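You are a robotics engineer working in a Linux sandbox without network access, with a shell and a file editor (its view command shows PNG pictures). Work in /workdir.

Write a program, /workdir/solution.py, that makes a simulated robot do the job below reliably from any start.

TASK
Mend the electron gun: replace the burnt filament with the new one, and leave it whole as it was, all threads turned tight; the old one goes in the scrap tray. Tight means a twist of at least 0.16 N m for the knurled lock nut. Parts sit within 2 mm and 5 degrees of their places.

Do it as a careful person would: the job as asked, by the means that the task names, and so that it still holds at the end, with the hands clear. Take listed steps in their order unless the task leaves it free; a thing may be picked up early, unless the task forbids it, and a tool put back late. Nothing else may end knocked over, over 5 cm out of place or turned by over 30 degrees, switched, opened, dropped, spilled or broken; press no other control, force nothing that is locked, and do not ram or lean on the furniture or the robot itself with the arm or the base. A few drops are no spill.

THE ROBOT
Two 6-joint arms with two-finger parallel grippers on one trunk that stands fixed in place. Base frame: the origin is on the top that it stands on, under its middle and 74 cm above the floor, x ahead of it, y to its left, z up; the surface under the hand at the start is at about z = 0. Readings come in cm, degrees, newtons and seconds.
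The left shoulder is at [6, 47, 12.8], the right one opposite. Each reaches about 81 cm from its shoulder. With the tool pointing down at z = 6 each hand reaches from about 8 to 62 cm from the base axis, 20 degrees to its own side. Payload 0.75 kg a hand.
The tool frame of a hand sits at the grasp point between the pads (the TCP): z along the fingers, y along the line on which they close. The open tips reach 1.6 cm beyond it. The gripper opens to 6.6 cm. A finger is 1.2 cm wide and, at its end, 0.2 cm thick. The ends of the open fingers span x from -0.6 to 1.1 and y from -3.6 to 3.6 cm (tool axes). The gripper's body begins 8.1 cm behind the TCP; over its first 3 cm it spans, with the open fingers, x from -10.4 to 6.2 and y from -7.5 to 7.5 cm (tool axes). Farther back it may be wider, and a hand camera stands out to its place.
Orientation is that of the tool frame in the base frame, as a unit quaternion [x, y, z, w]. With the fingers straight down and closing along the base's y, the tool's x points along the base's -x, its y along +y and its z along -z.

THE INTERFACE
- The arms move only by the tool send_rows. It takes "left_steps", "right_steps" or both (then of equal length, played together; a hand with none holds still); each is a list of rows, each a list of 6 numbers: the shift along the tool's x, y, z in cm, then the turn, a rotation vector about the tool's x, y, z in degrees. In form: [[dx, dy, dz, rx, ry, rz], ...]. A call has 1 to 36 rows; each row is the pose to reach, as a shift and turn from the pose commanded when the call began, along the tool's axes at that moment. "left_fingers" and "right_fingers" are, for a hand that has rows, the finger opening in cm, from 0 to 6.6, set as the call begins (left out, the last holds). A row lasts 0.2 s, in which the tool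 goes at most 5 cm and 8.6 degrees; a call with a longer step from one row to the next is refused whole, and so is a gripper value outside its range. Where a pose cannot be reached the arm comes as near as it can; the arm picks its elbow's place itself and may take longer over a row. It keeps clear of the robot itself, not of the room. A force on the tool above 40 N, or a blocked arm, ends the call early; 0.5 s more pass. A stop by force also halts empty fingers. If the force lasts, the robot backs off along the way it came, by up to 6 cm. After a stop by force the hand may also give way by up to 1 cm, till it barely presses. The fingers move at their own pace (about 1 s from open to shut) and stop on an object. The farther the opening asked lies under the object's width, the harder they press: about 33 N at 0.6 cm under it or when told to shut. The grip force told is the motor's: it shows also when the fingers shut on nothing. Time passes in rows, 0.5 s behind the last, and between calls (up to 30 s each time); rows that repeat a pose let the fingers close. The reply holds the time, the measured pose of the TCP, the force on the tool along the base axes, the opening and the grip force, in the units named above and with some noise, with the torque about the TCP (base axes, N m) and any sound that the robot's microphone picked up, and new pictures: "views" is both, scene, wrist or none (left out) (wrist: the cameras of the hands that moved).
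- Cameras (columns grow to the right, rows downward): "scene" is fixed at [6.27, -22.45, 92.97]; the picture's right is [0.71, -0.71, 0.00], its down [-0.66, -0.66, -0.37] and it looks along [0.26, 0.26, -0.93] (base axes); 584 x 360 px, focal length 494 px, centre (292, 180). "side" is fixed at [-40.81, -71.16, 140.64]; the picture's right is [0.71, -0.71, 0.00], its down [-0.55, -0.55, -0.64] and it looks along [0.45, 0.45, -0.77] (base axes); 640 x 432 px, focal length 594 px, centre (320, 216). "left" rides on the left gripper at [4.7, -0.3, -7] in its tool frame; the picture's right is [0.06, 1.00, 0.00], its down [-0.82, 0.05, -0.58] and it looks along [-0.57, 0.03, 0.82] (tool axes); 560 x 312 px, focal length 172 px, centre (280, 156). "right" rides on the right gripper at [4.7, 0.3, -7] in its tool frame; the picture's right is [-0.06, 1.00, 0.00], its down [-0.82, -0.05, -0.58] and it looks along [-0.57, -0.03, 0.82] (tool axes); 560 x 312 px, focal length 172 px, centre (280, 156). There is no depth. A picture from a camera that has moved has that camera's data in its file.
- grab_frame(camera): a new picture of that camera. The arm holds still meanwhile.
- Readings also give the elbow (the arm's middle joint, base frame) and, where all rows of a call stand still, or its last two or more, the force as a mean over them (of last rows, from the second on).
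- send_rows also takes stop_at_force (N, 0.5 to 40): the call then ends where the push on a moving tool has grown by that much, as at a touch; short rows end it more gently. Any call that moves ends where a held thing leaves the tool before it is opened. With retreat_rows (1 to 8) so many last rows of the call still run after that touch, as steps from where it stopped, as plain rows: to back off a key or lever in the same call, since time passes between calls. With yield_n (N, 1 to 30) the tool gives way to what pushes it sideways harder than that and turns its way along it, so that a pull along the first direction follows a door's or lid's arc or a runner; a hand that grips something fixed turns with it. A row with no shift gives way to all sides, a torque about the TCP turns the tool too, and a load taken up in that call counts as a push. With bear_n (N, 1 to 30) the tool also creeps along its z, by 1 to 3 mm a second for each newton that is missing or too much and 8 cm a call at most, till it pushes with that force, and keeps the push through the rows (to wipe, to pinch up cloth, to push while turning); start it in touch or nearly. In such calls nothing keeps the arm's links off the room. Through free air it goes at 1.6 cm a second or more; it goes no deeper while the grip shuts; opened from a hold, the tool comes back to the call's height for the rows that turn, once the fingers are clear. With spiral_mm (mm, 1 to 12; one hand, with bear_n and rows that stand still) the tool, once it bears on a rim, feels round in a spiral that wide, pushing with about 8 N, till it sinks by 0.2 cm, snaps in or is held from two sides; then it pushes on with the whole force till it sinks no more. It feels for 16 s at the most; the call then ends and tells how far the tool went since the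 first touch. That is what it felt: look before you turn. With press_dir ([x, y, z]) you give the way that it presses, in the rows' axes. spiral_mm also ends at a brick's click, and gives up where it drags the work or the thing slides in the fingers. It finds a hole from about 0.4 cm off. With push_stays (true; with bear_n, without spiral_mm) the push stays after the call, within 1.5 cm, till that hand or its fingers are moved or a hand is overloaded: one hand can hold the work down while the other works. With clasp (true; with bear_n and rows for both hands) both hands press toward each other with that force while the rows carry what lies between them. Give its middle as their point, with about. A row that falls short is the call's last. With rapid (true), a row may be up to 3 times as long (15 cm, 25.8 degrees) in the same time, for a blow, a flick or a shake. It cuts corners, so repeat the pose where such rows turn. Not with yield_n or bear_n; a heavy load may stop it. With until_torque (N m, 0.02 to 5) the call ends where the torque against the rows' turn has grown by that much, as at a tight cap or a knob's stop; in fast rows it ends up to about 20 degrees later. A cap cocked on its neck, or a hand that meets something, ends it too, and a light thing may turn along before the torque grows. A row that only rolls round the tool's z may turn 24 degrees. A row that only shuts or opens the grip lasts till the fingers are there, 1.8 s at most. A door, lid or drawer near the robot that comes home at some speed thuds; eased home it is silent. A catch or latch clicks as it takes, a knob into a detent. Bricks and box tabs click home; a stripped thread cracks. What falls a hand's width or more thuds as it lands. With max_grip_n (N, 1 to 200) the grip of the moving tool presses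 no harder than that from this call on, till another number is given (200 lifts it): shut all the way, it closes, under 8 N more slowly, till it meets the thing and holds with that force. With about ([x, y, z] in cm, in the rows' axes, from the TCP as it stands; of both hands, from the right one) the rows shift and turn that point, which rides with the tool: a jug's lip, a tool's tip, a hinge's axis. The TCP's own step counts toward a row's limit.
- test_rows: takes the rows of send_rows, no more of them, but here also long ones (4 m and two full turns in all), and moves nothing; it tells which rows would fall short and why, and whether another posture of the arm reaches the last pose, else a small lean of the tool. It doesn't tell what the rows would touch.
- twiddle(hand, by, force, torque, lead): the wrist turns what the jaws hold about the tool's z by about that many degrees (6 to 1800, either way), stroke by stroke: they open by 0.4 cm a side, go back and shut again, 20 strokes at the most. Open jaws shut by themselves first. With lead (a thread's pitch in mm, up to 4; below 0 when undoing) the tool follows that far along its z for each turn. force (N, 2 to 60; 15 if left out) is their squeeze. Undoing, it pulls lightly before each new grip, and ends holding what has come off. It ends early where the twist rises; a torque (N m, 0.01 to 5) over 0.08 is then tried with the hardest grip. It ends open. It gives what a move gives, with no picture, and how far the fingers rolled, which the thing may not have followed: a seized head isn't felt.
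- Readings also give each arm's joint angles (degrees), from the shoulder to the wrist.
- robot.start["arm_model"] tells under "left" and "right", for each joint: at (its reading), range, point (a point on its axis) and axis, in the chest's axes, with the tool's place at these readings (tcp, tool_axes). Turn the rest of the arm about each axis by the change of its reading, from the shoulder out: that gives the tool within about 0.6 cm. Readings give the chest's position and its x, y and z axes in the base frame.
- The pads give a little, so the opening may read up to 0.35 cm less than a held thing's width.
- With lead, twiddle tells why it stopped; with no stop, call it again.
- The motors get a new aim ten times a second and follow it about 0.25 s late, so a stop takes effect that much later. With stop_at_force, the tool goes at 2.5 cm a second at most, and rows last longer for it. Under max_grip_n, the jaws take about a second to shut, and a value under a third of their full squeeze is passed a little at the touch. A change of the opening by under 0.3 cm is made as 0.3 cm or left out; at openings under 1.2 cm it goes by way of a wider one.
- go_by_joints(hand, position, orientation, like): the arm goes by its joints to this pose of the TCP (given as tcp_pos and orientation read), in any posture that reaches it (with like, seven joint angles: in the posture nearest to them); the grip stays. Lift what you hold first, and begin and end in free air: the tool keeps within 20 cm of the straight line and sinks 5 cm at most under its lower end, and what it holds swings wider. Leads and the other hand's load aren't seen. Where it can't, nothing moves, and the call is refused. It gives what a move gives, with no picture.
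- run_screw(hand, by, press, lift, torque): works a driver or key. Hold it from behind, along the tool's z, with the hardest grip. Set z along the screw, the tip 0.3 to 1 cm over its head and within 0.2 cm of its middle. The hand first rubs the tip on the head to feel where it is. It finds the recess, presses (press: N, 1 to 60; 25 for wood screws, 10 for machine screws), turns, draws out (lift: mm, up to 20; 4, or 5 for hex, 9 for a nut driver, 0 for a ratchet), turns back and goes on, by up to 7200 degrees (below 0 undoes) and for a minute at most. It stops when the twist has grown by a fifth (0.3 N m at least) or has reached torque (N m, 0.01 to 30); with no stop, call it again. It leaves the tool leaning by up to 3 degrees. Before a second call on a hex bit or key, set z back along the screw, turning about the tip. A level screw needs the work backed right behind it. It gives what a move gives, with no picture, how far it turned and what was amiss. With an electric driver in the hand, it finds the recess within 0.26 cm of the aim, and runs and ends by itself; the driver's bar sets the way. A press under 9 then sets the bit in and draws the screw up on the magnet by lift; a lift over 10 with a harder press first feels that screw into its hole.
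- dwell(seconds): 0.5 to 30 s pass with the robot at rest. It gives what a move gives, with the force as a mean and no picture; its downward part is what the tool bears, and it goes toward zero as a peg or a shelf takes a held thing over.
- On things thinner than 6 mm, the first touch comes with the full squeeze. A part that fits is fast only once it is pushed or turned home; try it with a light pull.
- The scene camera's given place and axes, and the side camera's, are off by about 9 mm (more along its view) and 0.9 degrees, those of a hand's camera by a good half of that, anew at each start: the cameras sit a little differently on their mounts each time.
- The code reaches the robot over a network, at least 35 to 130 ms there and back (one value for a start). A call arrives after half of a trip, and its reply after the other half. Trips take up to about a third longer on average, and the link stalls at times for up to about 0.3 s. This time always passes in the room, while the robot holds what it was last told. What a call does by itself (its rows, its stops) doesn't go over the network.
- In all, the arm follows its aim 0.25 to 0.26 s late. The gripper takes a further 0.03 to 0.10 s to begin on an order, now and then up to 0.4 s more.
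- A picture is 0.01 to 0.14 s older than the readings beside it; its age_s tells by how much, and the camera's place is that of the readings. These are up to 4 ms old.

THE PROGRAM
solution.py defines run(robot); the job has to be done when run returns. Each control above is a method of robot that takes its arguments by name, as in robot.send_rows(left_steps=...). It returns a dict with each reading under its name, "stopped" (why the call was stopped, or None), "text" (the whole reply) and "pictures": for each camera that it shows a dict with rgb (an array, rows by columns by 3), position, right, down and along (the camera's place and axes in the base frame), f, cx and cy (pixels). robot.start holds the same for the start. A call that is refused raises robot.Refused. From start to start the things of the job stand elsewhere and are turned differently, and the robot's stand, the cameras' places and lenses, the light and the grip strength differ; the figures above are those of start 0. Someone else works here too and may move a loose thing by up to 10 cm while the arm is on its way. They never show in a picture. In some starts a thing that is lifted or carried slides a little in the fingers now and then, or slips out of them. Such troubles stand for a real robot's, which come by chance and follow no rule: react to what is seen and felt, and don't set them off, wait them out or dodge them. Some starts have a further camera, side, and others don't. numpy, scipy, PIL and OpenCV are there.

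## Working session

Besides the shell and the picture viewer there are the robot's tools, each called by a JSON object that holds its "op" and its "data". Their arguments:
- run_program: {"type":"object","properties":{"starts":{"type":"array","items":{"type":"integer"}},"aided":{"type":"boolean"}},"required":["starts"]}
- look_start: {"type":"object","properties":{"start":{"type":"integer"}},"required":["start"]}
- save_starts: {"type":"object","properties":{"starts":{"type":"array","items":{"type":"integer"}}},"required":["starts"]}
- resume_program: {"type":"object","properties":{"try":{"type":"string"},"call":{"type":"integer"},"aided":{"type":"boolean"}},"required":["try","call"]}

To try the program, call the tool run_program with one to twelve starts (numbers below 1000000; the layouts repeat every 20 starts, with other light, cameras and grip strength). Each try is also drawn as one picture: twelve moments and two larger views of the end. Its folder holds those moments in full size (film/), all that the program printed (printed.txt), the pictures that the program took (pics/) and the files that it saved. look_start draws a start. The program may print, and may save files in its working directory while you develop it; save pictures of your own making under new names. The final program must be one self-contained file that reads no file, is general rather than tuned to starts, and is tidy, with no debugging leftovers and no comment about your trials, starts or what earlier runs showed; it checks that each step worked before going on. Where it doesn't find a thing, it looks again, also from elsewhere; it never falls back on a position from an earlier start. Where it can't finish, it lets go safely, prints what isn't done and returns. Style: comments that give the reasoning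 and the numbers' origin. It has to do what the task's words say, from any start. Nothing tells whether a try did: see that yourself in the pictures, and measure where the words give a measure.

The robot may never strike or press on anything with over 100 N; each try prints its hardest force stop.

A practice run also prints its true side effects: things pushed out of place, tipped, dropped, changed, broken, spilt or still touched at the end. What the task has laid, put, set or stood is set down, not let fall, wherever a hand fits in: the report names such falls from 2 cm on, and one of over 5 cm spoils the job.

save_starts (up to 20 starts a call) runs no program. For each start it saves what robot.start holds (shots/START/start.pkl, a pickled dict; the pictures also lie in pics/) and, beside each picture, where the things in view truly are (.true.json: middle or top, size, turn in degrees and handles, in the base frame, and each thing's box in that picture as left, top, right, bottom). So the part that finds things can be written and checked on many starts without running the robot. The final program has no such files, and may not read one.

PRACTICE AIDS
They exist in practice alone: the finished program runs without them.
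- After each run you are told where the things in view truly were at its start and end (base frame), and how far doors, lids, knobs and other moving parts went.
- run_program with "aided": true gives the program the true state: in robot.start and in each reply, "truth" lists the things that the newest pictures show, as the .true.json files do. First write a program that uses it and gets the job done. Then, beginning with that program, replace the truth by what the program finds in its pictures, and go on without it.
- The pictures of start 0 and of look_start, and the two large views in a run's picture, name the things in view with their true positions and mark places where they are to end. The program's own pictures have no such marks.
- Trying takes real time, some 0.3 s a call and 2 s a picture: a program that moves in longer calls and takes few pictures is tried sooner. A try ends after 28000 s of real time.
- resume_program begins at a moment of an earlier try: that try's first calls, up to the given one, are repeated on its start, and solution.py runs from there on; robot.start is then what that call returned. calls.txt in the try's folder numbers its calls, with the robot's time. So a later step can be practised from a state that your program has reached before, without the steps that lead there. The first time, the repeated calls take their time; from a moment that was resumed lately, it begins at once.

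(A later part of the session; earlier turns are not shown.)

```bash
cd /workdir; for s in 0 1 2 3 4 6 7 9 11 12 14 18; do echo "-- $s"; grep -h RESULT runs/034_start$s/notes.txt | sed 's/^[0-9]*: RESULT //; s/col([^)]*)-*[0-9]* *//g; s/spa([^)]*)-*[0-9]* *//g; s/cap//g; s/,8\.5)/)/g; s/-0/0/g; s/full //; s/park=/p/' | cut -c1-130; done
```

```text
-- 0
R1 bob 0.12 (10,-1)-88 | (10,0)-86
R1 off=0.25 p1 (9,-1,8.9)-82 > (9,0)-82 > push 17 > (9,1)-81 | (10,0)-80
R2 off=0 p0 (8,-1,8.9)-79 > (8,0)-79 > push 16 > (9,1)-78 | (10,0)-78
R2 off=None p1 (9,-2,8.8)-76 > (10,-1)-76 > (9,-1)-76 | (10,-1)-76
R1 off=0.25 p1 (9,-2,9.0)-74 > (10,-1)-74 > (10,-1)-74 | (10,0)-75
R2 off=0 p1 (9,-1,8.7)-74 > (9,0)-74 > (9,0)-74 | (9,0)-74
ended the part left the right hand
-- 1
R2 off=None p0 (0,-1,9.2)-88 > (-1,-1)-88 > (-1,-1)-88 | (-1,0)-82
R2 wiggle | (0,1)-80
R2 off=None p1 (-1,0,9.2)-79 > (0,0)-79 > (0,0)-79 | (0,1)-79
R2 off=None p1 (-2,0,9.2)-78 > (-2,0)-78 > (-2,0)-78 | (1,0)-76
R1 twist | (0,0)-88
R1 off=0 p1 (-2,0,9.2)-75 > (-2,1)-75 > (-2,0)-75 | (0,0)-79
R1 off=None p0 (-1,-1,9.1)-78 > (-1,-1,9.2)-78 > (-1,-1)-78 > push 14 > (-1,-1)-78 | (0,0)-74
-- 2
R2 bob 0.12 (0,6,8.6)-88 | (1,5)-94
R2 off=0 p0 (0,4,8.9)-93 > (1,5)-93 > (1,5)-94 | (0,5)-92
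R1 (clamp next) | (0,5)-90
R1 after clamp | (0,5)-60
R1 off=0.25 p1 (0,6,8.9)-61 > (0,7)-61 > (0,7)-61 | (0,5)-61
R1 off=0.25 p0 (0,6,8.9)-59 > (0,7)-59 > push 18 > (0,7)-59 | (0,5)-59
R1 off=None p0 (-1,4,9.2)-55 > (0,4)-55 > (-1,4)-55 | (0,5)-56
R1 off=0 p0 (0,4,8.9)-55 > (0,5)-55 > (0,5)-55 | (0,5)-55
-- 3
R1 off=0.25 p0 (4,0,9.2)-88 > (4,1)-88 > push 16 > (5,2)-88 | (5,0)-88
R2 off=0.25 p0 (4,-1,9.0)-87 > (4,-1)-87 > (4,0)-87 | (5,0)-85
R2 off=0 p1 (4,-1,9.0)-81 > (4,0)-81 > (5,0)-81 | (5,0)-80
R2 wiggle | (4,-1)-76
R2 off=0.25 p0 (5,1,9.1)-76 > (6,1)-76 > push 16 > (6,2)-76 | (5,0)-76
R1 off=None p1 (4,-1,9.2)-74 > (4,-1)-74 > (4,-1)-75 | (5,0)-73
R2 off=None p1 (4,-1,9.1)-74 > (4,0)-74 > (4,-1)-74 | (5,-1)-75
-- 4
R1 off=None p0 (0,-2,9.2)-90 > (1,0)-90 > (1,1)-90 | (0,0)-89
R2 off=0.25 p1 (-1,-1,8.8)108 > (-1,-1)108 > (0,-1)108 | (1,0)108
R2 wiggle | (0,0)105
R2 off=0.25 p0 (1,0,8.9)106 > (1,0)106 > push 16 > (1,1)106 | (1,1)105
R2 off=0.25 p0 (-1,-2,9.1)107 > (-1,-1)107 > (-1,-1)107 | (1,1)106
R1 off=0 p1 (0,-1,9.0)106 > (0,-1)106 > push 18 > (0,1)106 | (0,1)106
R2 off=None p1 (0,-1,9.2)108 > (-1,-1)108 > push 17 > (0,0)107 | (-1,0)107
-- 6
R2 off=None p1 (-1,-1,9.2)-90 > (-1,-1)-90 > (-1,-1)-90 | (1,0)-87
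R2 push 16 | (0,0)-83
R2 off=0 p1 (0,-1,9.0)-79 > (0,0)-79 > (1,0)-78 | (0,0)-78
R2 (clamp next) | (-1,0)-79
 clamped 0.23
R2 after clamp | (0,0)-14
R1 off=0 p0 (0,-2,8.8)-13 > (0,-1)-13 > (0,-1)-13 | (0,0)-14
R2 off=0 p0 (1,-1,8.8)-14 > (1,-1)-14 > (1,-1)-14 | (0,-1)-14
R2 off=0 p0 (0,-2,8.9)-14 > (0,-1)-14 > push 16 > (1,0)-14 | (-1,1)-14
-- 7
R2 off=0.25 p0 (4,4,9.0)-83 > (4,5)-83 > (5,6)-83 | (5,6)-81
R2 (clamp next) | (5,5)-30
 clamped 0.49
R2 after clamp | (5,5)-27
R1 off=0.25 p0 (4,4,9.1)-26 > (4,4)-26 > push 17 > (4,5)-26 | (5,5)-26
R2 off=None p1 (3,5,9.1)-24 > (3,6)-24 > (4,7)-24 | (5,5)-24
R2 twist | (5,4)16
R2 push 17 | (5,5)15
R2 wiggle | (6,5)14
-- 9
R2 bob 0.12 (4,1,8.7)-87 | (6,0)-87
R1 off=0.25 p1 (4,-1,8.8)-1 > (5,0)-2 > push 16 > (5,2)-1 | (5,0)-2
R2 off=0.25 p0 (5,0,9.1)-1 > (6,1)-1 > (6,1)0 | (5,0)-1
R2 (clamp next) | (5,0)1
 clamped 0.22
R2 after clamp | (5,1)33
ended the part left the right hand
-- 11
R2 bob 0.12 (-1,1,8.6)-87 | (0,0)-81
ended the part left the right hand
-- 12
R1 bob 0.12 (5,-1,8.6)-75 | (5,0)-75
R2 off=0 p0 (5,-1,9.1)-73 > (5,0)-73 > (5,0)-73 | (5,0)-73
R2 off=0.25 p0 (6,-1,8.7)-72 > (6,-1)-72 > (6,-1)-72 | (5,0)-70
R1 off=0.25 p1 (5,-1,9.1)-68 > (6,-1)-68 > push 16 > (6,0)-69 | (5,0)-69
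R2 off=0.25 p1 (4,-2,9.2)-64 > (4,-1)-64 > push 15 > (4,0)-65 | (5,0)-67
R1 off=None p0 (7,0,9.2)-67 > (7,1)-67 > (7,0)-67 | (5,0)-67
R2 off=0.25 p1 (6,1,9.0)-68 > (6,2)-68 > (6,2)-67 | (6,1)-73
-- 14
R2 off=None p1 (4,-2,9.0)-82 > (4,-1)-82 > (4,-1)-82 | (5,0)-86
R2 off=0.25 p1 (5,-1,8.7)-83 > (5,0)-83 > (5,0)-83 | (4,1)-81
R2 off=0 p0 (5,-1,9.0)-79 > (5,0)-79 > (6,0)-79 | (6,0)-79
R2 wiggle | (5,0)-76
R2 off=0 p0 (5,-2,8.8)-77 > (6,-1)-77 > push 16 > (7,1)-76 | (5,-1)-77
R2 off=0.25 p0 (5,0,9.0)-77 > (6,1)-77 > (6,1)-77 | (5,-1)-78
R1 twist | (5,0)-88
-- 18
R2 off=None p1 (5,-1,9.1)-77 > (6,-1)-77 > (6,-1)-77 | (5,-1)-77
R2 off=None p0 (6,-1,9.1)-75 > (6,0)-75 > (6,0)-75 | (5,-1)-76
R2 push 17 | (6,0)-76
R1 wiggle | (5,0)-78
R1 off=None p1 (4,-1,9.1)-75 > (4,1)-75 > push 17 > (5,1)-75 | (5,1)-75
R1 off=None p0 (4,0,9.0)-75 > (4,0)-75 > (4,0)-75 | (5,0)-75
ended the part left the right hand
```

```bash
cd /workdir && ls dev runs | head -120 && wc -l dev/*.py && cat dev/mk.sh
```

```text
dev:
a_head.py
b_arm.py
build.sh
c_view.py
d_shape.py
e_parts.py
f_calib.py
g_room.py
h_job.py
holdcheck.py
k_run.py
log.py
mk.sh
mont.py
old
replay.py
tags.py
trace.py
x_dev.py
y_dbg.py

runs:
002_start0
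003_start0
004_start0
005_start0
006_start0
006_start1
007_start0
007_start1
008_start0
009_start0
010_start0
011_start0
012_start0
013_start0
014_start0
015_start0
016_start0
017_start0
017_start1
018_start1
018_start2
018_start3
018_start6
019_start1
020_start1
021_start1
022_start0
022_start1
022_start2
022_start3
022_start4
022_start5
022_start6
022_start7
022_start8
022_start9
023_start1
024_start1
025_start1
026_start0
026_start10
026_start11
026_start12
026_start13
026_start14
026_start16
026_start2
026_start5
026_start6
026_start8
026_start9
027_start11
028_start11
029_start11
030_start11
031_start2
032_start11
033_start11
034_start0
034_start1
034_start11
034_start12
034_start14
034_start18
034_start2
034_start3
034_start4
034_start6
034_start7
034_start9
   53 dev/a_head.py
  254 dev/b_arm.py
  134 dev/c_view.py
  160 dev/d_shape.py
   42 dev/e_parts.py
  118 dev/f_calib.py
  129 dev/g_room.py
  581 dev/h_job.py
   26 dev/holdcheck.py
   22 dev/k_run.py
   20 dev/log.py
   27 dev/mont.py
   30 dev/replay.py
    7 dev/tags.py
   13 dev/trace.py
   50 dev/x_dev.py
   54 dev/y_dbg.py
 1720 total
#!/bin/bash
# dev build of the real program (with logging); mk.sh final strips the debugging lines
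cd /workdir
if [ "$1" = final ]; then cat dev/[a-k]_*.py | grep -v '#D$' > solution.py; else cat dev/[a-k]_*.py dev/log.py dev/y_dbg.py $1 > solution.py; fi
python3 -m py_compile solution.py && rm -rf __pycache__
```

```bash
cd /workdir && cat dev/a_head.py dev/b_arm.py
```

```text
import itertools

import cv2
import numpy as np
from scipy import ndimage
from scipy.optimize import least_squares
from scipy.spatial.transform import Rotation

UP = np.array([0.0, 0.0, 1.0])
DOWN = np.diag([-1.0, 1.0, -1.0])   # tool axes with the fingers down, closing along y
TIP = 1.6                           # the fingertips reach this far beyond the TCP
OPEN = 6.6                          # the widest opening


class Trouble(Exception):
    """A step did not work."""


class Dropped(Trouble):
    """The held part left the fingers."""


def turn(rotvec):
    """Rotation matrix of a rotation vector in degrees."""
    return cv2.Rodrigues(np.radians(np.asarray(rotvec, float)))[0]


def angles(matrix):
    """Rotation vector, in degrees, of a rotation matrix."""
    return Rotation.from_matrix(matrix).as_rotvec(degrees=True)


def upright(yaw):
    """Tool axes with the fingers down and the hand camera looking towards `yaw`."""
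    return turn(UP * yaw) @ DOWN


def heading(R):
    """The yaw of tool axes, as `upright` takes it."""
    return np.degrees(np.arctan2(-R[0, 1], R[1, 1]))


def unit(v):
    return v / np.linalg.norm(v, axis=-1, keepdims=True)


def wrap(angle, period=360.0):
    return (angle + period / 2) % period - period / 2


def at(xy, z):
    return np.array([xy[0], xy[1], z], float)


# ------------------------------------------------------------------ the arms

class Arm:
    """One arm, steered in joint space so that friction and offsets can be made up for."""

    JOINTS = [0, 1, 3, 4, 5, 6]     # the third of the seven readings is a dummy
    # A joint trails its aim by this many degrees while it slides (friction over stiffness).
    SLACK = np.array([0.23, 0.58, 0.42, 0.15, 0.12, 0.25])
    # The joints' travel in an approach: well over their slack, and nearly straight down.
    STROKE = np.array([0.8, 1.2, 1.4, 0.8, -2.6, 1.2])

    def __init__(self, robot, side):
        self.robot, self.side = robot, side
        self.sign = 1 if side == "right" else -1
        model = robot.start["arm_model"][side]
        chest = at((0, 0), robot.start["chest position"][2])
        self.zero = np.array(model["at"])[self.JOINTS]
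        self.limits = np.array(model["range"])[self.JOINTS]
        self.axes = unit(np.array(model["axis"])[self.JOINTS])
        self.points = np.array(model["point"])[self.JOINTS] + chest
        self.home = np.array(model["tcp"]) + chest, Rotation.from_matrix(np.array(model["tool_axes"]).T).as_matrix()
        self.leftward = -np.sign(self.axes[5] @ self.home[1][:, 2])     # the last joint's sense, from above
        self.gripped = 0.0                      # the opening at which the fingers took what they hold
        self.offset = np.zeros(6)               # true joint angle minus its reading
        self.base = np.zeros(3)                 # how far the shoulder is from where it is told
        self.take(robot.start)
        self.aim = self.q.copy()                # the commanded pose, as joint angles
        self.bias = np.zeros(6)                 # aim minus angle at which a joint feels no pull
        self.trim = np.zeros(6)                 # what the last approaches fell short by
        picture = robot.start["pictures"][side]
        p, R = self.home
        self.mount = R.T @ (picture["position"] - p), R.T @ camera_axes(picture)
        self.mount_error = np.zeros(6)          # the camera's shift and turn, in tool axes

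    def fk(self, q, jacobian=False):
        R, t, lines = np.eye(3), self.base, []
        for axis, point, angle in zip(self.axes, self.points, q - self.zero):
            lines.append((R @ axis, R @ point + t))
            step = turn(axis * angle)
            t = t + R @ (point - step @ point)
            R = R @ step
        p = R @ self.home[0] + t
        if not jacobian:
            return p, R @ self.home[1]
        axes, points = np.array(lines).transpose(1, 0, 2)
        return p, R @ self.home[1], np.vstack([np.radians(np.cross(axes, p - points)).T, axes.T])

    def ik(self, p, R, q):
        """Joint angles near q that give the pose, or None."""
        q = np.array(q, float)
        for _ in range(40):
            here, axes, J = self.fk(q, True)
            miss = np.r_[p - here, angles(R @ axes.T)]
            if np.abs(miss).max() < 1e-3:
                return q
            step = np.linalg.solve(J.T @ J + 1e-6 * np.eye(6), J.T @ miss)
            q += step / max(1.0, np.abs(step).max() / 15)
        return None

    def take(self, reply):
        """Keep a reply's readings. The TCP is told more finely than the joints, so it sets q."""
        self.reply = reply
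        q = np.array(reply[self.side + "_joint angles"])[self.JOINTS]
        p, R, J = self.fk(q, True)
        self.q = q + np.linalg.solve(J[:3].T @ J[:3] + 0.1 * np.eye(6),
                                     J[:3].T @ (self.base + reply[self.side + "_tcp_pos"] - p))
        self.force = np.array(reply.get(self.side + "_mean force", reply[self.side + "_force"]))
        self.torque = np.array(reply[self.side + "_ft_torque"])
        self.width = reply[self.side + "_width"]

    @property
    def pose(self):
        """Where the tool truly is."""
        return self.fk(self.q + self.offset)

    @property
    def wound(self):
        """How far the wrist is turned to the left, as seen from above."""
        return self.leftward * self.q[5]

    def solve(self, p, R, seed=None):
        """Joint readings at which the tool truly has this pose, or None if out of reach."""
        q = self.ik(p, R, (self.q if seed is None else seed) + self.offset)
        if q is None:
            return None
        q = q - self.offset
        q[5] = wrap(q[5])
        # Below 22 degrees the elbow is nearly stretched and the rows start to fall short.
        if q[2] < 22 or (q < self.limits[:, 0] + 3).any() or (q > self.limits[:, 1] - 3).any():
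            return None
        return q

    def send(self, aims, fingers=None, **options):
        """Play commanded joint angles as rows. False if a stop that the options ask for ended them."""
        for first in range(0, len(aims), 36):
            p0, R0 = self.fk(self.aim)
            batch = aims[first:first + 36]
            rows = [np.r_[R0.T @ (p - p0), angles(R0.T @ R)].tolist() for p, R in map(self.fk, batch)]
            call = {self.side + "_steps": rows, **options}
            if fingers is not None and first == 0:
                call[self.side + "_fingers"], self.gripped = float(min(fingers, OPEN)), 0.0
            try:
                self.take(self.robot.send_rows(**call))
            except self.robot.Refused as refusal:
                raise Trouble(f"a move of the {self.side} arm was refused: {refusal}") from None
            self.aim = np.array(batch[-1])
            why = self.reply["stopped"] or ("out of reach" if "out of reach" in self.reply["text"] else "")
            if why:
                # After a stop the robot takes the measured pose as the commanded one.
                self.aim, self.bias, self.trim = self.q.copy(), np.zeros(6), np.zeros(6)
            if "left the tool" in why or self.width < self.gripped - 0.6:
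                self.gripped = 0.0
                raise Dropped(f"the part left the {self.side} hand")
            if why and not options:
                raise Trouble(f"the {self.side} arm was stopped: {why}")
            if why:
                return False
        return True

    def track(self, path, fingers=None):
        """Lead the joints along a path: each aim runs ahead by the slack of the way it moves."""
        start, lead, aims = self.q, self.aim - self.q, []
        way = np.zeros(6)
        for k, q in enumerate(path):
            ahead = path[min(k + 2, len(path) - 1)] - (path[k - 1] if k else start)
            way = np.where(np.abs(ahead) > 0.05, np.sign(ahead), way)
            new = self.bias + way * self.SLACK
            if k == 0 and np.abs(new - lead).max() > 0.5:
                aims.append(start + lead + 0.8 * (new - lead))      # take up the slack first
            aims.append(q + new)
        self.send(aims + aims[-1:], fingers)
        slid = np.abs(path[-1] - path[max(0, len(path) - 5)]) > 0.4
        self.bias += slid * 0.5 * np.clip(path[-1] - self.q, -0.5, 0.5)

    def line(self, p, R, step=2.5):
        """Joint path of a straight move that eases out, which makes its end repeatable."""
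        goal, (p0, R0) = self.solve(p, R), self.pose
        if goal is None:
            raise Trouble(f"the {self.side} arm cannot reach {np.round(p, 1)}")
        # The roll is counted on the last joint, so that it goes the way that has room.
        roll = goal[5] - self.q[5]
        unrolled = self.fk(np.r_[goal[:5], self.q[5]] + self.offset)[1]
        swing = angles(unrolled @ R0.T)
        length = max(np.linalg.norm(p - p0) / step, (np.linalg.norm(swing) + abs(roll)) / 7)
        speeds = [0.5] + [1.0] * int(np.ceil(length - 2)) + [0.75, 0.5, 0.25, 0.08]
        path, q = [], self.q
        for share in np.cumsum(speeds) / np.sum(speeds):
            q = self.ik(p0 + share * (p - p0), turn(swing * share) @ R0, q + self.offset)
            if q is None or q[2] < 16:
                raise Trouble(f"the {self.side} arm cannot go straight to {np.round(p, 1)}")
            q = q - self.offset
            path.append(q + [0, 0, 0, 0, 0, share * roll])
        return path

    def move(self, p, R=None, step=2.5, fingers=None):
        self.track(self.line(np.asarray(p, float), self.pose[1] if R is None else R, step), fingers)

    def sinking(self):
        """The turn of the shoulder alone that sinks the tool by 1 cm (and tips it by about a degree)."""
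        return -np.eye(6)[1] / self.fk(self.q, True)[2][2, 1]

    def approach(self, p, R, above=0.0, within=0.04, tries=8):
        """Come to rest where the shoulder alone can sink the tool by `above` cm onto a pose.

        Small steps make the joints stick and slip by a millimetre, but the same eased stroke,
        in which every joint slides, ends alike to 0.3 mm. It starts about 2 cm higher, and is
        repeated with the miss taken off until that is small enough.
        """
        goal = self.solve(p, R)
        if goal is None:
            raise Trouble(f"the {self.side} arm cannot reach {np.round(p, 1)}")
        start = goal - above * self.sinking()
        slack = self.SLACK * np.sign(self.STROKE)
        for attempt in range(tries):
            back = self.line(*self.fk(start - self.STROKE + self.offset))
            aims = [q + self.bias - slack * min(1, (k + 1) / 2) for k, q in enumerate(back)]
            aims += [start - self.STROKE * s ** 2 + self.bias + slack + self.trim
                     for s in np.r_[np.linspace(1, 0, 10), 0]]
            self.send(aims)
            self.trim += (0.8 if attempt == 0 else 0.5) * np.clip(start - self.q, -0.7, 0.7)
            miss = self.landing(p[2]) - p
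            if np.linalg.norm(miss) < within and abs(self.q[1] - start[1]) < 0.3:
                break
        self.tries = attempt + 1  #D
        return miss

    def landing(self, z):
        """Where the shoulder alone would bring the TCP at the height z."""
        return self.fk(self.q + self.offset + self.sinking() * (self.pose[0][2] - z))[0]

    def roll(self, by, step, **options):
        """Turn the last joint alone, to the left as seen from above."""
        shares = np.linspace(0, 1, int(np.ceil(abs(by) / step)) + 1)[1:]
        return self.send([self.aim + np.eye(6)[5] * self.leftward * by * s for s in shares], **options)

    def shift(self, by, step=0.25):
        """Go on by a short way with the lead of the joints kept as it is."""
        p, R = self.fk(self.aim + self.offset)
        count = int(np.ceil(np.linalg.norm(by) / step)) + 1
        shares = 1 - np.linspace(1, 0, count + 1)[1:] ** 1.5
        self.send([self.ik(p + s * np.asarray(by), R, self.aim + self.offset) - self.offset for s in shares])

    def lower(self, z, step=0.15):
        """Sink till the TCP is at z or something bears it. True if it is borne.

        Only the shoulder moves; friction holds the other joints, so the tool doesn't jitter
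        sideways. In free air it sticks and slips. It is borne once it lags 3 mm (6 N) more than
        it did before any slip.
        """
        start, down, sent, lag, free = self.pose[0][2], self.sinking(), 0.0, 0.0, []
        aim = np.where(down != 0, self.aim, self.q + self.bias)
        self.send([aim] * 2)
        self.log = []  #D
        while self.pose[0][2] > z + 0.03:
            height, sent = self.pose[0][2], sent + step
            self.send([aim + down * (sent - step * share) for share in (0.4, 0, 0)])
            if height - self.pose[0][2] > 0.1:
                free.append(lag)
            lag = sent - (start - self.pose[0][2])
            self.log.append((self.pose[0][2], lag, self.force[2]))  #D
            if lag > 0.3 + min(max(free) if len(free) > 1 else 0.25, 0.35):
                return True
        return False

    def tug(self):
        """Pull upward, lightly and then, if it gives, a little farther. True if the held thing comes along."""
        (p, R), start, aim = self.pose, self.q, self.aim
        way = self.ik(p + UP, R, start + self.offset) - self.offset - start
        lead = self.bias + np.sign(way) * self.SLACK * (np.abs(way) > 0.2)
        for low, high, least in ((0, 0.25, 0.05), (0.4, 0.7, 0.3)):
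            self.send([start + lead + way * by for by in (low, (low + high) / 2, high, high)])
            self.log = self.pose[0][2] - p[2]  #D
            if self.pose[0][2] - p[2] < least:
                self.send([aim] * 2)
                return False
        return True

    def relax(self):
        """Take the lead off all joints, so that the hand neither pushes nor pulls."""
        self.send([self.q + self.bias] * 2)

    def fingers(self, opening):
        self.send([self.aim] * 2, fingers=opening)

    def shut(self, width):
        """Shut the fingers. True if they hold something of this width; the pads give by up to 0.35 cm."""
        self.fingers(0)
        self.gripped = self.width if -0.4 < self.width - width < 0.25 else 0.0
        return self.gripped > 0

    def look(self):
        return HandView(self.robot.grab_frame(camera=self.side)["pictures"][self.side], self)
```

```bash
cd /workdir && cat dev/c_view.py dev/d_shape.py dev/e_parts.py
```

```text
# ------------------------------------------------------------------ pictures

def camera_axes(picture):
    return Rotation.from_matrix(np.array([picture[k] for k in ("right", "down", "along")]).T).as_matrix()


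def behind(solids, points, eye):
    """Which points the cylinders (radius, from, to) about the z axis hide from the eye."""
    way, hidden = eye - points, np.zeros(len(points), bool)
    nearest = -(points[:, :2] * way[:, :2]).sum(1) / np.maximum((way[:, :2] ** 2).sum(1), 1e-9)
    for radius, low, high in solids:
        ends = np.sort((np.array([low, high]) - points[:, 2:]) / way[:, 2:], axis=1)
        start = np.maximum(ends[:, 0], 0.01)
        passing = points + np.clip(nearest, start, ends[:, 1])[:, None] * way
        hidden |= (ends[:, 1] > start) & (np.linalg.norm(passing[:, :2], axis=1) < radius + 0.01)
    return hidden


class View:
    """A picture with the place and axes of its camera."""

    def __init__(self, picture):
        rgb = np.asarray(picture["rgb"], np.float32)[..., :3]
        # Most of the middle tones are the grey mat, so their median tells the colour cast.
        middle = rgb[np.abs(rgb.mean(2) - 90) < 58][::7]
        self.rgb = rgb / np.median(middle / middle.mean(1, keepdims=True), axis=0)
        self.smooth = cv2.GaussianBlur(self.rgb, (0, 0), 0.5)
        self.f = picture["f"]
        self.centre = np.array([picture["cx"], picture["cy"]]) - 0.5    # pixels count from their middles
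        self.place, self.axes = np.array(picture["position"], float), camera_axes(picture)
        self.blocks = []        # (pose, solids) of what is known to stand in the way

    def project(self, points):
        local = (np.asarray(points) - self.place) @ self.axes
        return local[..., :2] / np.maximum(local[..., 2:], 1e-3) * self.f + self.centre

    def ray(self, pixels):
        flat = (np.asarray(pixels, float) - self.centre) / self.f
        return unit(np.concatenate([flat, np.ones(flat.shape[:-1] + (1,))], -1) @ self.axes.T)

    def on_level(self, pixels, z):
        """Where the pixels' rays meet the height z."""
        rays = self.ray(pixels)
        return self.place + rays * (z - self.place[2]) / np.minimum(rays[..., 2:], -1e-3)

    def scale(self, point):
        """Pixels to the centimetre at a point."""
        return self.f / ((np.asarray(point) - self.place) @ self.axes[:, 2])

    def inside(self, pixels, margin=0):
        height, width = self.rgb.shape[:2]
        return ((pixels >= margin) & (pixels <= np.array([width, height]) - 1 - margin)).all(-1)

    def sample(self, pixels, image=None):
        """The picture's values between its pixels; `pixels` is a table of (column, row)."""
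        return cv2.remap(self.smooth if image is None else image, np.asarray(pixels, np.float32), None,
                         cv2.INTER_LINEAR, borderMode=cv2.BORDER_REPLICATE)

    def shows(self, points):
        shows = self.inside(self.project(points), 3) & ((points - self.place) @ self.axes[:, 2] > 1)
        for pose, solids in self.blocks:
            shows &= ~behind(solids, (points - pose.p) @ pose.R, (self.place - pose.p) @ pose.R)
        return shows


class HandView(View):
    """A hand camera's picture; its place follows the arm's calibration."""

    def __init__(self, picture, arm):
        super().__init__(picture)
        self.arm = arm
        R = self.axes @ arm.mount[1].T
        self.q = arm.ik(self.place + arm.base - R @ arm.mount[0], R, arm.q)
        self.width = arm.width
        self.update()

    def update(self):
        arm = self.arm
        self.tcp, self.tool = arm.fk(self.q + arm.offset)
        self.place = self.tcp + self.tool @ (arm.mount[0] + arm.mount_error[:3])
        self.axes = self.tool @ turn(arm.mount_error[3:]) @ arm.mount[1]

    def shows(self, points):
        """Also leaves out what lies behind the fingers, judged where a ray passes their tips."""
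        eye, local = (self.place - self.tcp) @ self.tool, (points - self.tcp) @ self.tool
        share = np.minimum(1, (TIP + 0.2 - eye[2]) / np.maximum(local[..., 2:] - eye[2], 1e-3))
        x, y, _ = np.moveaxis(eye + share * (local - eye), -1, 0)
        y = np.abs(y) - self.width / 2
        return super().shows(points) & ((y < -0.08) | (x > 0.9 + 0.15 * y))


def patches(mask, least=4):
    """The pixels (column, row) of each connected patch of a mask."""
    labels, _ = ndimage.label(mask)
    for k, box in enumerate(ndimage.find_objects(labels)):
        rows, columns = np.nonzero(labels[box] == k + 1)
        if len(rows) >= least:
            yield np.c_[columns + box[1].start, rows + box[0].start]


def colour_mask(view, name):
    """The pixels of a colour. The ratios leave room for the cameras' casts."""
    r, g, b = view.smooth.transpose(2, 0, 1)
    mat = np.percentile(view.smooth.mean(2), 45)
    return {"red": (r > 60) & (r > 1.55 * g) & (r > 1.5 * b) & (g < 1.35 * b + 10),
            "copper": (r > 90) & (r > 1.15 * g) & (g > 1.12 * b) & (r > 1.45 * b),
            "brass": (r > 70) & (g > 0.6 * r) & (g < 1.15 * r) & (b < 0.68 * g),
            "brown": (r > 1.1 * mat) & (r > 1.1 * b) & (r < 1.5 * b) & (r > g) & (g > b),
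            "blue": (b > 70) & (b > 1.45 * r) & (b > 1.15 * g),
            "bright": (np.minimum(r, b) > min(1.45 * mat + 25, 190))}[name]


def bright_spots(view):
    """Middles and areas of the small bright patches that have an even, dark ground all round."""
    grey = view.rgb.min(2).astype(np.float32)
    ground = cv2.morphologyEx(cv2.GaussianBlur(grey, (0, 0), 1), cv2.MORPH_OPEN, np.ones((27, 27)))
    found = []
    for pixels in patches(grey > 1.35 * ground + 30, 10):
        low, high = pixels.min(0) - 4, pixels.max(0) + 5
        if len(pixels) > 600 or not view.inside(np.array([low, high])).all():
            continue
        window = grey[low[1]:high[1], low[0]:high[0]]
        core = np.zeros(window.shape, bool)
        core[tuple((pixels - low).T[::-1])] = True
        near = ndimage.binary_dilation(core, iterations=2)
        ring = window[ndimage.binary_dilation(near) & ~near]
        dark, bright = np.median(ring), np.median(window[core])
        if np.abs(np.percentile(ring, [4, 96]) - dark).max() > 0.3 * (bright - dark):
            continue
        share = np.clip((window - dark) / (bright - dark) / 0.6 - 0.2, 0, 1) * near
        found.append([*(low + ndimage.center_of_mass(share)[::-1]), share.sum()])
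    return np.array(found).reshape(-1, 3)



# ------------------------------------------------------------------ fitting turned parts to pictures

def circle(count):
    angle = (np.arange(count) + 0.5) * 2 * np.pi / count
    return np.c_[np.cos(angle), np.sin(angle), np.zeros(count)]


class Fit:
    """A part's pose: the middle of its underside and its axes, and how well the pictures agree.

    The swell is the number of pixels by which glare makes the part seem larger.
    """

    def __init__(self, p, R=np.eye(3), swell=0.0, support=0.0):
        self.p, self.R, self.swell, self.support = np.array(p, float), R, swell, support

    @property
    def tilt(self):
        return np.degrees(np.arccos(np.clip(self.R[2, 2], -1, 1)))

    @property
    def yaw(self):
        return np.degrees(np.arctan2(self.R[1, 0], self.R[0, 0]))

    def place(self, points):
        return self.p + np.asarray(points) @ self.R.T

    def moved(self, change, frame=np.eye(3)):
        return Fit(self.p + frame @ change[:3], turn(frame @ change[3:6]) @ self.R, self.swell + change[6])

    def within(self, p, R):
        """This pose as seen from the frame (p, R)."""
        return Fit((self.p - p) @ R, R.T @ self.R, self.swell, self.support)

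    def carried(self, p, R):
        """This pose, given in the frame (p, R), as seen from the base."""
        return Fit(p + R @ self.p, R @ self.R, self.swell, self.support)


def best(fits):
    return max(fits, key=lambda fit: fit.support)


class Shape:
    """What shows of a turned part.

    solids: the cylinders (radius, from, to) that hide things.
    rims: its edges (radius, height) or (radius, height, x); a hole has a radius below zero.
    wires: dark strokes (from, to) that stand out against the first solid's top.
    """

    def __init__(self, solids, rims, wires=()):
        self.solids = solids
        points, along = [], []
        for radius, height, *x in rims:
            ring = circle(int(26 * abs(radius)) + 10)
            points.append(abs(radius) * ring + [sum(x), 0, height])
            along.append(np.sign(radius) * np.cross(UP, ring))
        count = sum(map(len, points))
        for start, end in np.array(wires, float):
            points.append(np.linspace(start, end, 11)[1:-1])
            along.append(np.tile(unit(end - start), (9, 1)))
        self.points, self.along = np.vstack(points), np.vstack(along)
        self.wire = np.arange(len(self.points)) >= count

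    def hidden(self, eye):
        points, way = self.points, eye - self.points
        radius, _, top = self.solids[0]
        ground = points + (top - points[:, 2:]) / way[:, 2:] * way
        faint = (np.linalg.norm(ground[:, :2], axis=1) > radius - 0.15) | (eye[2] < top)
        return behind(self.solids, points, eye) | self.wire & faint

    def outline(self, view, fit):
        """Which points show, their pixels and the outward normals of their edges."""
        points = fit.place(self.points)
        which = np.flatnonzero(view.shows(points) & ~self.hidden((view.place - fit.p) @ fit.R))
        pixels = view.project(points[which])
        along = view.project(points[which] + 0.01 * self.along[which] @ fit.R.T) - pixels
        return which, pixels, unit(along[:, ::-1] * [-1, 1] + 1e-9)

    def fit(self, views, start, spread, frame=np.eye(3), guess=None, reaches=(4, 3, 2, 1.5, 1.5)):
        """Draw the outline onto the nearest edges in the pictures, beginning at `guess`.

        `spread` tells how far the pose may be from `start` along and about the axes of `frame`,
        and how much it may swell.
        """
        spread, change, support = np.maximum(spread, 1e-3), np.zeros(7), 0.0
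        if guess is not None:
            change[:6] = np.r_[(guess.p - start.p) @ frame, angles(guess.R @ start.R.T) @ frame]
        for reach in reaches:
            fit, found = start.moved(change, frame), []
            nudged = [start.moved(change + 0.01 * step, frame) for step in np.eye(7)[:6]]
            for view in views:
                which, pixels, normals = self.outline(view, fit)
                if len(which) < 8:
                    continue
                rim = ~self.wire[which]
                slopes = [((view.project(n.place(self.points[which])) - pixels) * normals).sum(1) / 0.01
                          for n in nudged]
                miss, sure = find_edges(view, pixels + fit.swell * normals * rim[:, None], normals, reach, rim)
                found.append(np.c_[np.array(slopes).T, rim, miss, sure])
            if not found:
                break
            found = np.vstack(found)
            rows, miss, sure, step = found[:, :7], found[:, 7], found[:, 8], np.zeros(7)
            for _ in range(4):
                # Neighbouring points err alike, so each counts as if it were off by 0.6 pixels.
                weighted = rows.T * sure / (1 + ((miss - rows @ step) / (0.3 * reach)) ** 2) ** 2 / 0.6 ** 2
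                step = np.linalg.solve(weighted @ rows + np.diag(spread ** -2.0),
                                       weighted @ miss - change / spread ** 2)
            change += step
            support = np.mean((np.abs(miss - rows @ step) < 0.6) * sure)
        fit = start.moved(change, frame)
        fit.support = support
        return fit

    def slide(self, view, start, reach):
        """The pose within `reach` cm, at the same height, whose rims lie best on edges."""
        which, pixels, normals = self.outline(view, start)
        rim = ~self.wire[which]
        if rim.sum() < 8:
            return start
        middle = start.place(self.points[which]).mean(0)
        count = int(reach * view.scale(middle) / 1.2) + 1
        shifts = 1.2 * (np.indices((2 * count + 1,) * 2).reshape(2, -1).T[:, None] - count)
        outer, inner = (view.sample(shifts + pixels[rim] + side * normals[rim]) for side in (1, -1))
        slope = np.linalg.norm(outer - inner, axis=2)
        shift = shifts[np.argmax((slope / (slope + 40)).mean(1)), 0]
        return Fit(start.p + view.on_level(view.project(middle) + shift, middle[2]) - middle, start.R, start.swell)

    def spin(self, views, start):
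        """Turn the pose about its axis till the wires lie on the darkest strokes."""
        spins = np.arange(-90, 90, 3)
        shifts = 0.7 * (np.indices((5, 5)).reshape(2, -1).T[:, None] - 2)
        score = np.zeros(len(spins))
        for view in views:
            dark = cv2.morphologyEx(view.smooth.mean(2), cv2.MORPH_BLACKHAT, np.ones((5, 5)))
            for k, spin in enumerate(spins):
                which, pixels, _ = self.outline(view, Fit(start.p, start.R @ turn(UP * spin)))
                if self.wire[which].any():
                    score[k] += np.sqrt(view.sample(shifts + pixels[self.wire[which]], dark)).sum(1).max()
        return Fit(start.p, start.R @ turn(UP * spins[np.argmax(score)]), start.swell)


def find_edges(view, pixels, normals, reach, rim):
    """How far along each normal the nearest edge (or dark stroke, if not `rim`) lies, and how sure it is."""
    steps = np.arange(-np.ceil(reach * 4) - 8, np.ceil(reach * 4) + 9) / 4
    profile = view.sample(pixels[:, None] + steps[:, None] * normals[:, None])
    grey = profile.mean(2)
    response = np.where(rim[:, None], np.linalg.norm(profile[:, 9:-5] - profile[:, 5:-9], axis=2),
                        2 * (np.minimum(grey[:, :-14], grey[:, 14:]) - grey[:, 7:-7]))
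    steps, inner = steps[8:-8], response[:, 1:-1]
    peaks = inner * ((inner >= response[:, :-2]) & (inner >= response[:, 2:]))
    chosen = np.argmax(peaks / (1 + (steps / reach) ** 2), axis=1)
    height = peaks[np.arange(len(chosen)), chosen]
    # The middle of a peak's upper part is steadier than its very top.
    share = (np.maximum(inner - 0.6 * height[:, None], 0) + 1e-9) * (np.abs(steps - steps[chosen, None]) < 1.1)
    return (share * steps).sum(1) / share.sum(1), np.clip((height - 4) / 10, 0, 1)


# ------------------------------------------------------------------ the parts of the gun

class Part(Shape):
    """A loose part. Heights are those of its underside, in cm.

    width: across the wall that the fingers take; grip: the TCP's height over the underside;
    seat: where it sits on the gun; mouth: where it first meets what guides it there;
    foot: how far its pins reach below it.
    """

    def __init__(self, name, colour, width, grip, seat, mouth, solids, rims, wires=(), foot=0.0):
        super().__init__(solids, rims, wires)
        self.plain = Shape(solids, rims)
        self.name, self.colour, self.width, self.grip = name, colour, width, grip
        self.seat, self.mouth, self.foot = seat, mouth, foot
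        self.radius, _, self.face = solids[0]
        self.height = self.points[:, 2].max()

    def grip_point(self, fit):
        """Where the TCP of an upright hand goes to take the part."""
        return fit.place(UP * self.face / 2) + UP * (self.grip - self.face / 2)


POST_TOP = 7.22
PIN, PIN_X = 0.8, 0.5       # the filament's pins: their length and their distance from its axis
FALLEN = np.degrees(np.arctan2(PIN, 1.21))     # its tilt when it lies on both pins and its rim
WIRES = [((x, 0, 0.8), (x, 0, 1.4)) for x in (PIN_X, -PIN_X)] + [((x, 0, 1.4), (0, 0, 2.17)) for x in (PIN_X, -PIN_X)]
DISC = dict(width=2.6, grip=1.75, seat=POST_TOP, mouth=POST_TOP + PIN, solids=[(1.29, 0, 0.8)],
            rims=[(1.29, 0.8), (1.29, 0)], wires=WIRES, foot=PIN)

DUST_CAP = Part("dust cap", "red", 4.7, 1.9, 8.22, 9.4, [(2.36, 0, 1.97)], [(2.36, 1.97), (2.36, 0.03)])
NUT = Part("lock nut", "brass", 5.4, 1.9, 6.42, 8.0, [(2.7, 0, 1.77)], [(2.7, 1.77), (-2.03, 1.77), (2.7, 0.05)])
GRID_CAP = Part("grid cap", "bright", 4.0, 2.4, POST_TOP, 8.95, [(2.0, 0, 2.03), (2.22, 0, 0.42)],
                [(2.0, 2.03), (2.22, 0.42), (-0.08, 2.43)])
# The copper spacer rides on the collar and is as wide, so the fingers take both at once.
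COLLAR = Part("centring collar", "copper", 3.4, 1.9, POST_TOP, 8.05, [(1.68, 0, 1.68)],
              [(1.68, 1.68), (-1.22, 1.68), (1.68, 0)])
OLD = Part("burnt filament", "brown", **DISC)
NEW = Part("new filament", "bright", **DISC)
POST = Shape([(2.17, -2, 0)], [(2.17, 0), (-0.235, 0, PIN_X), (-0.235, 0, -PIN_X)])
```

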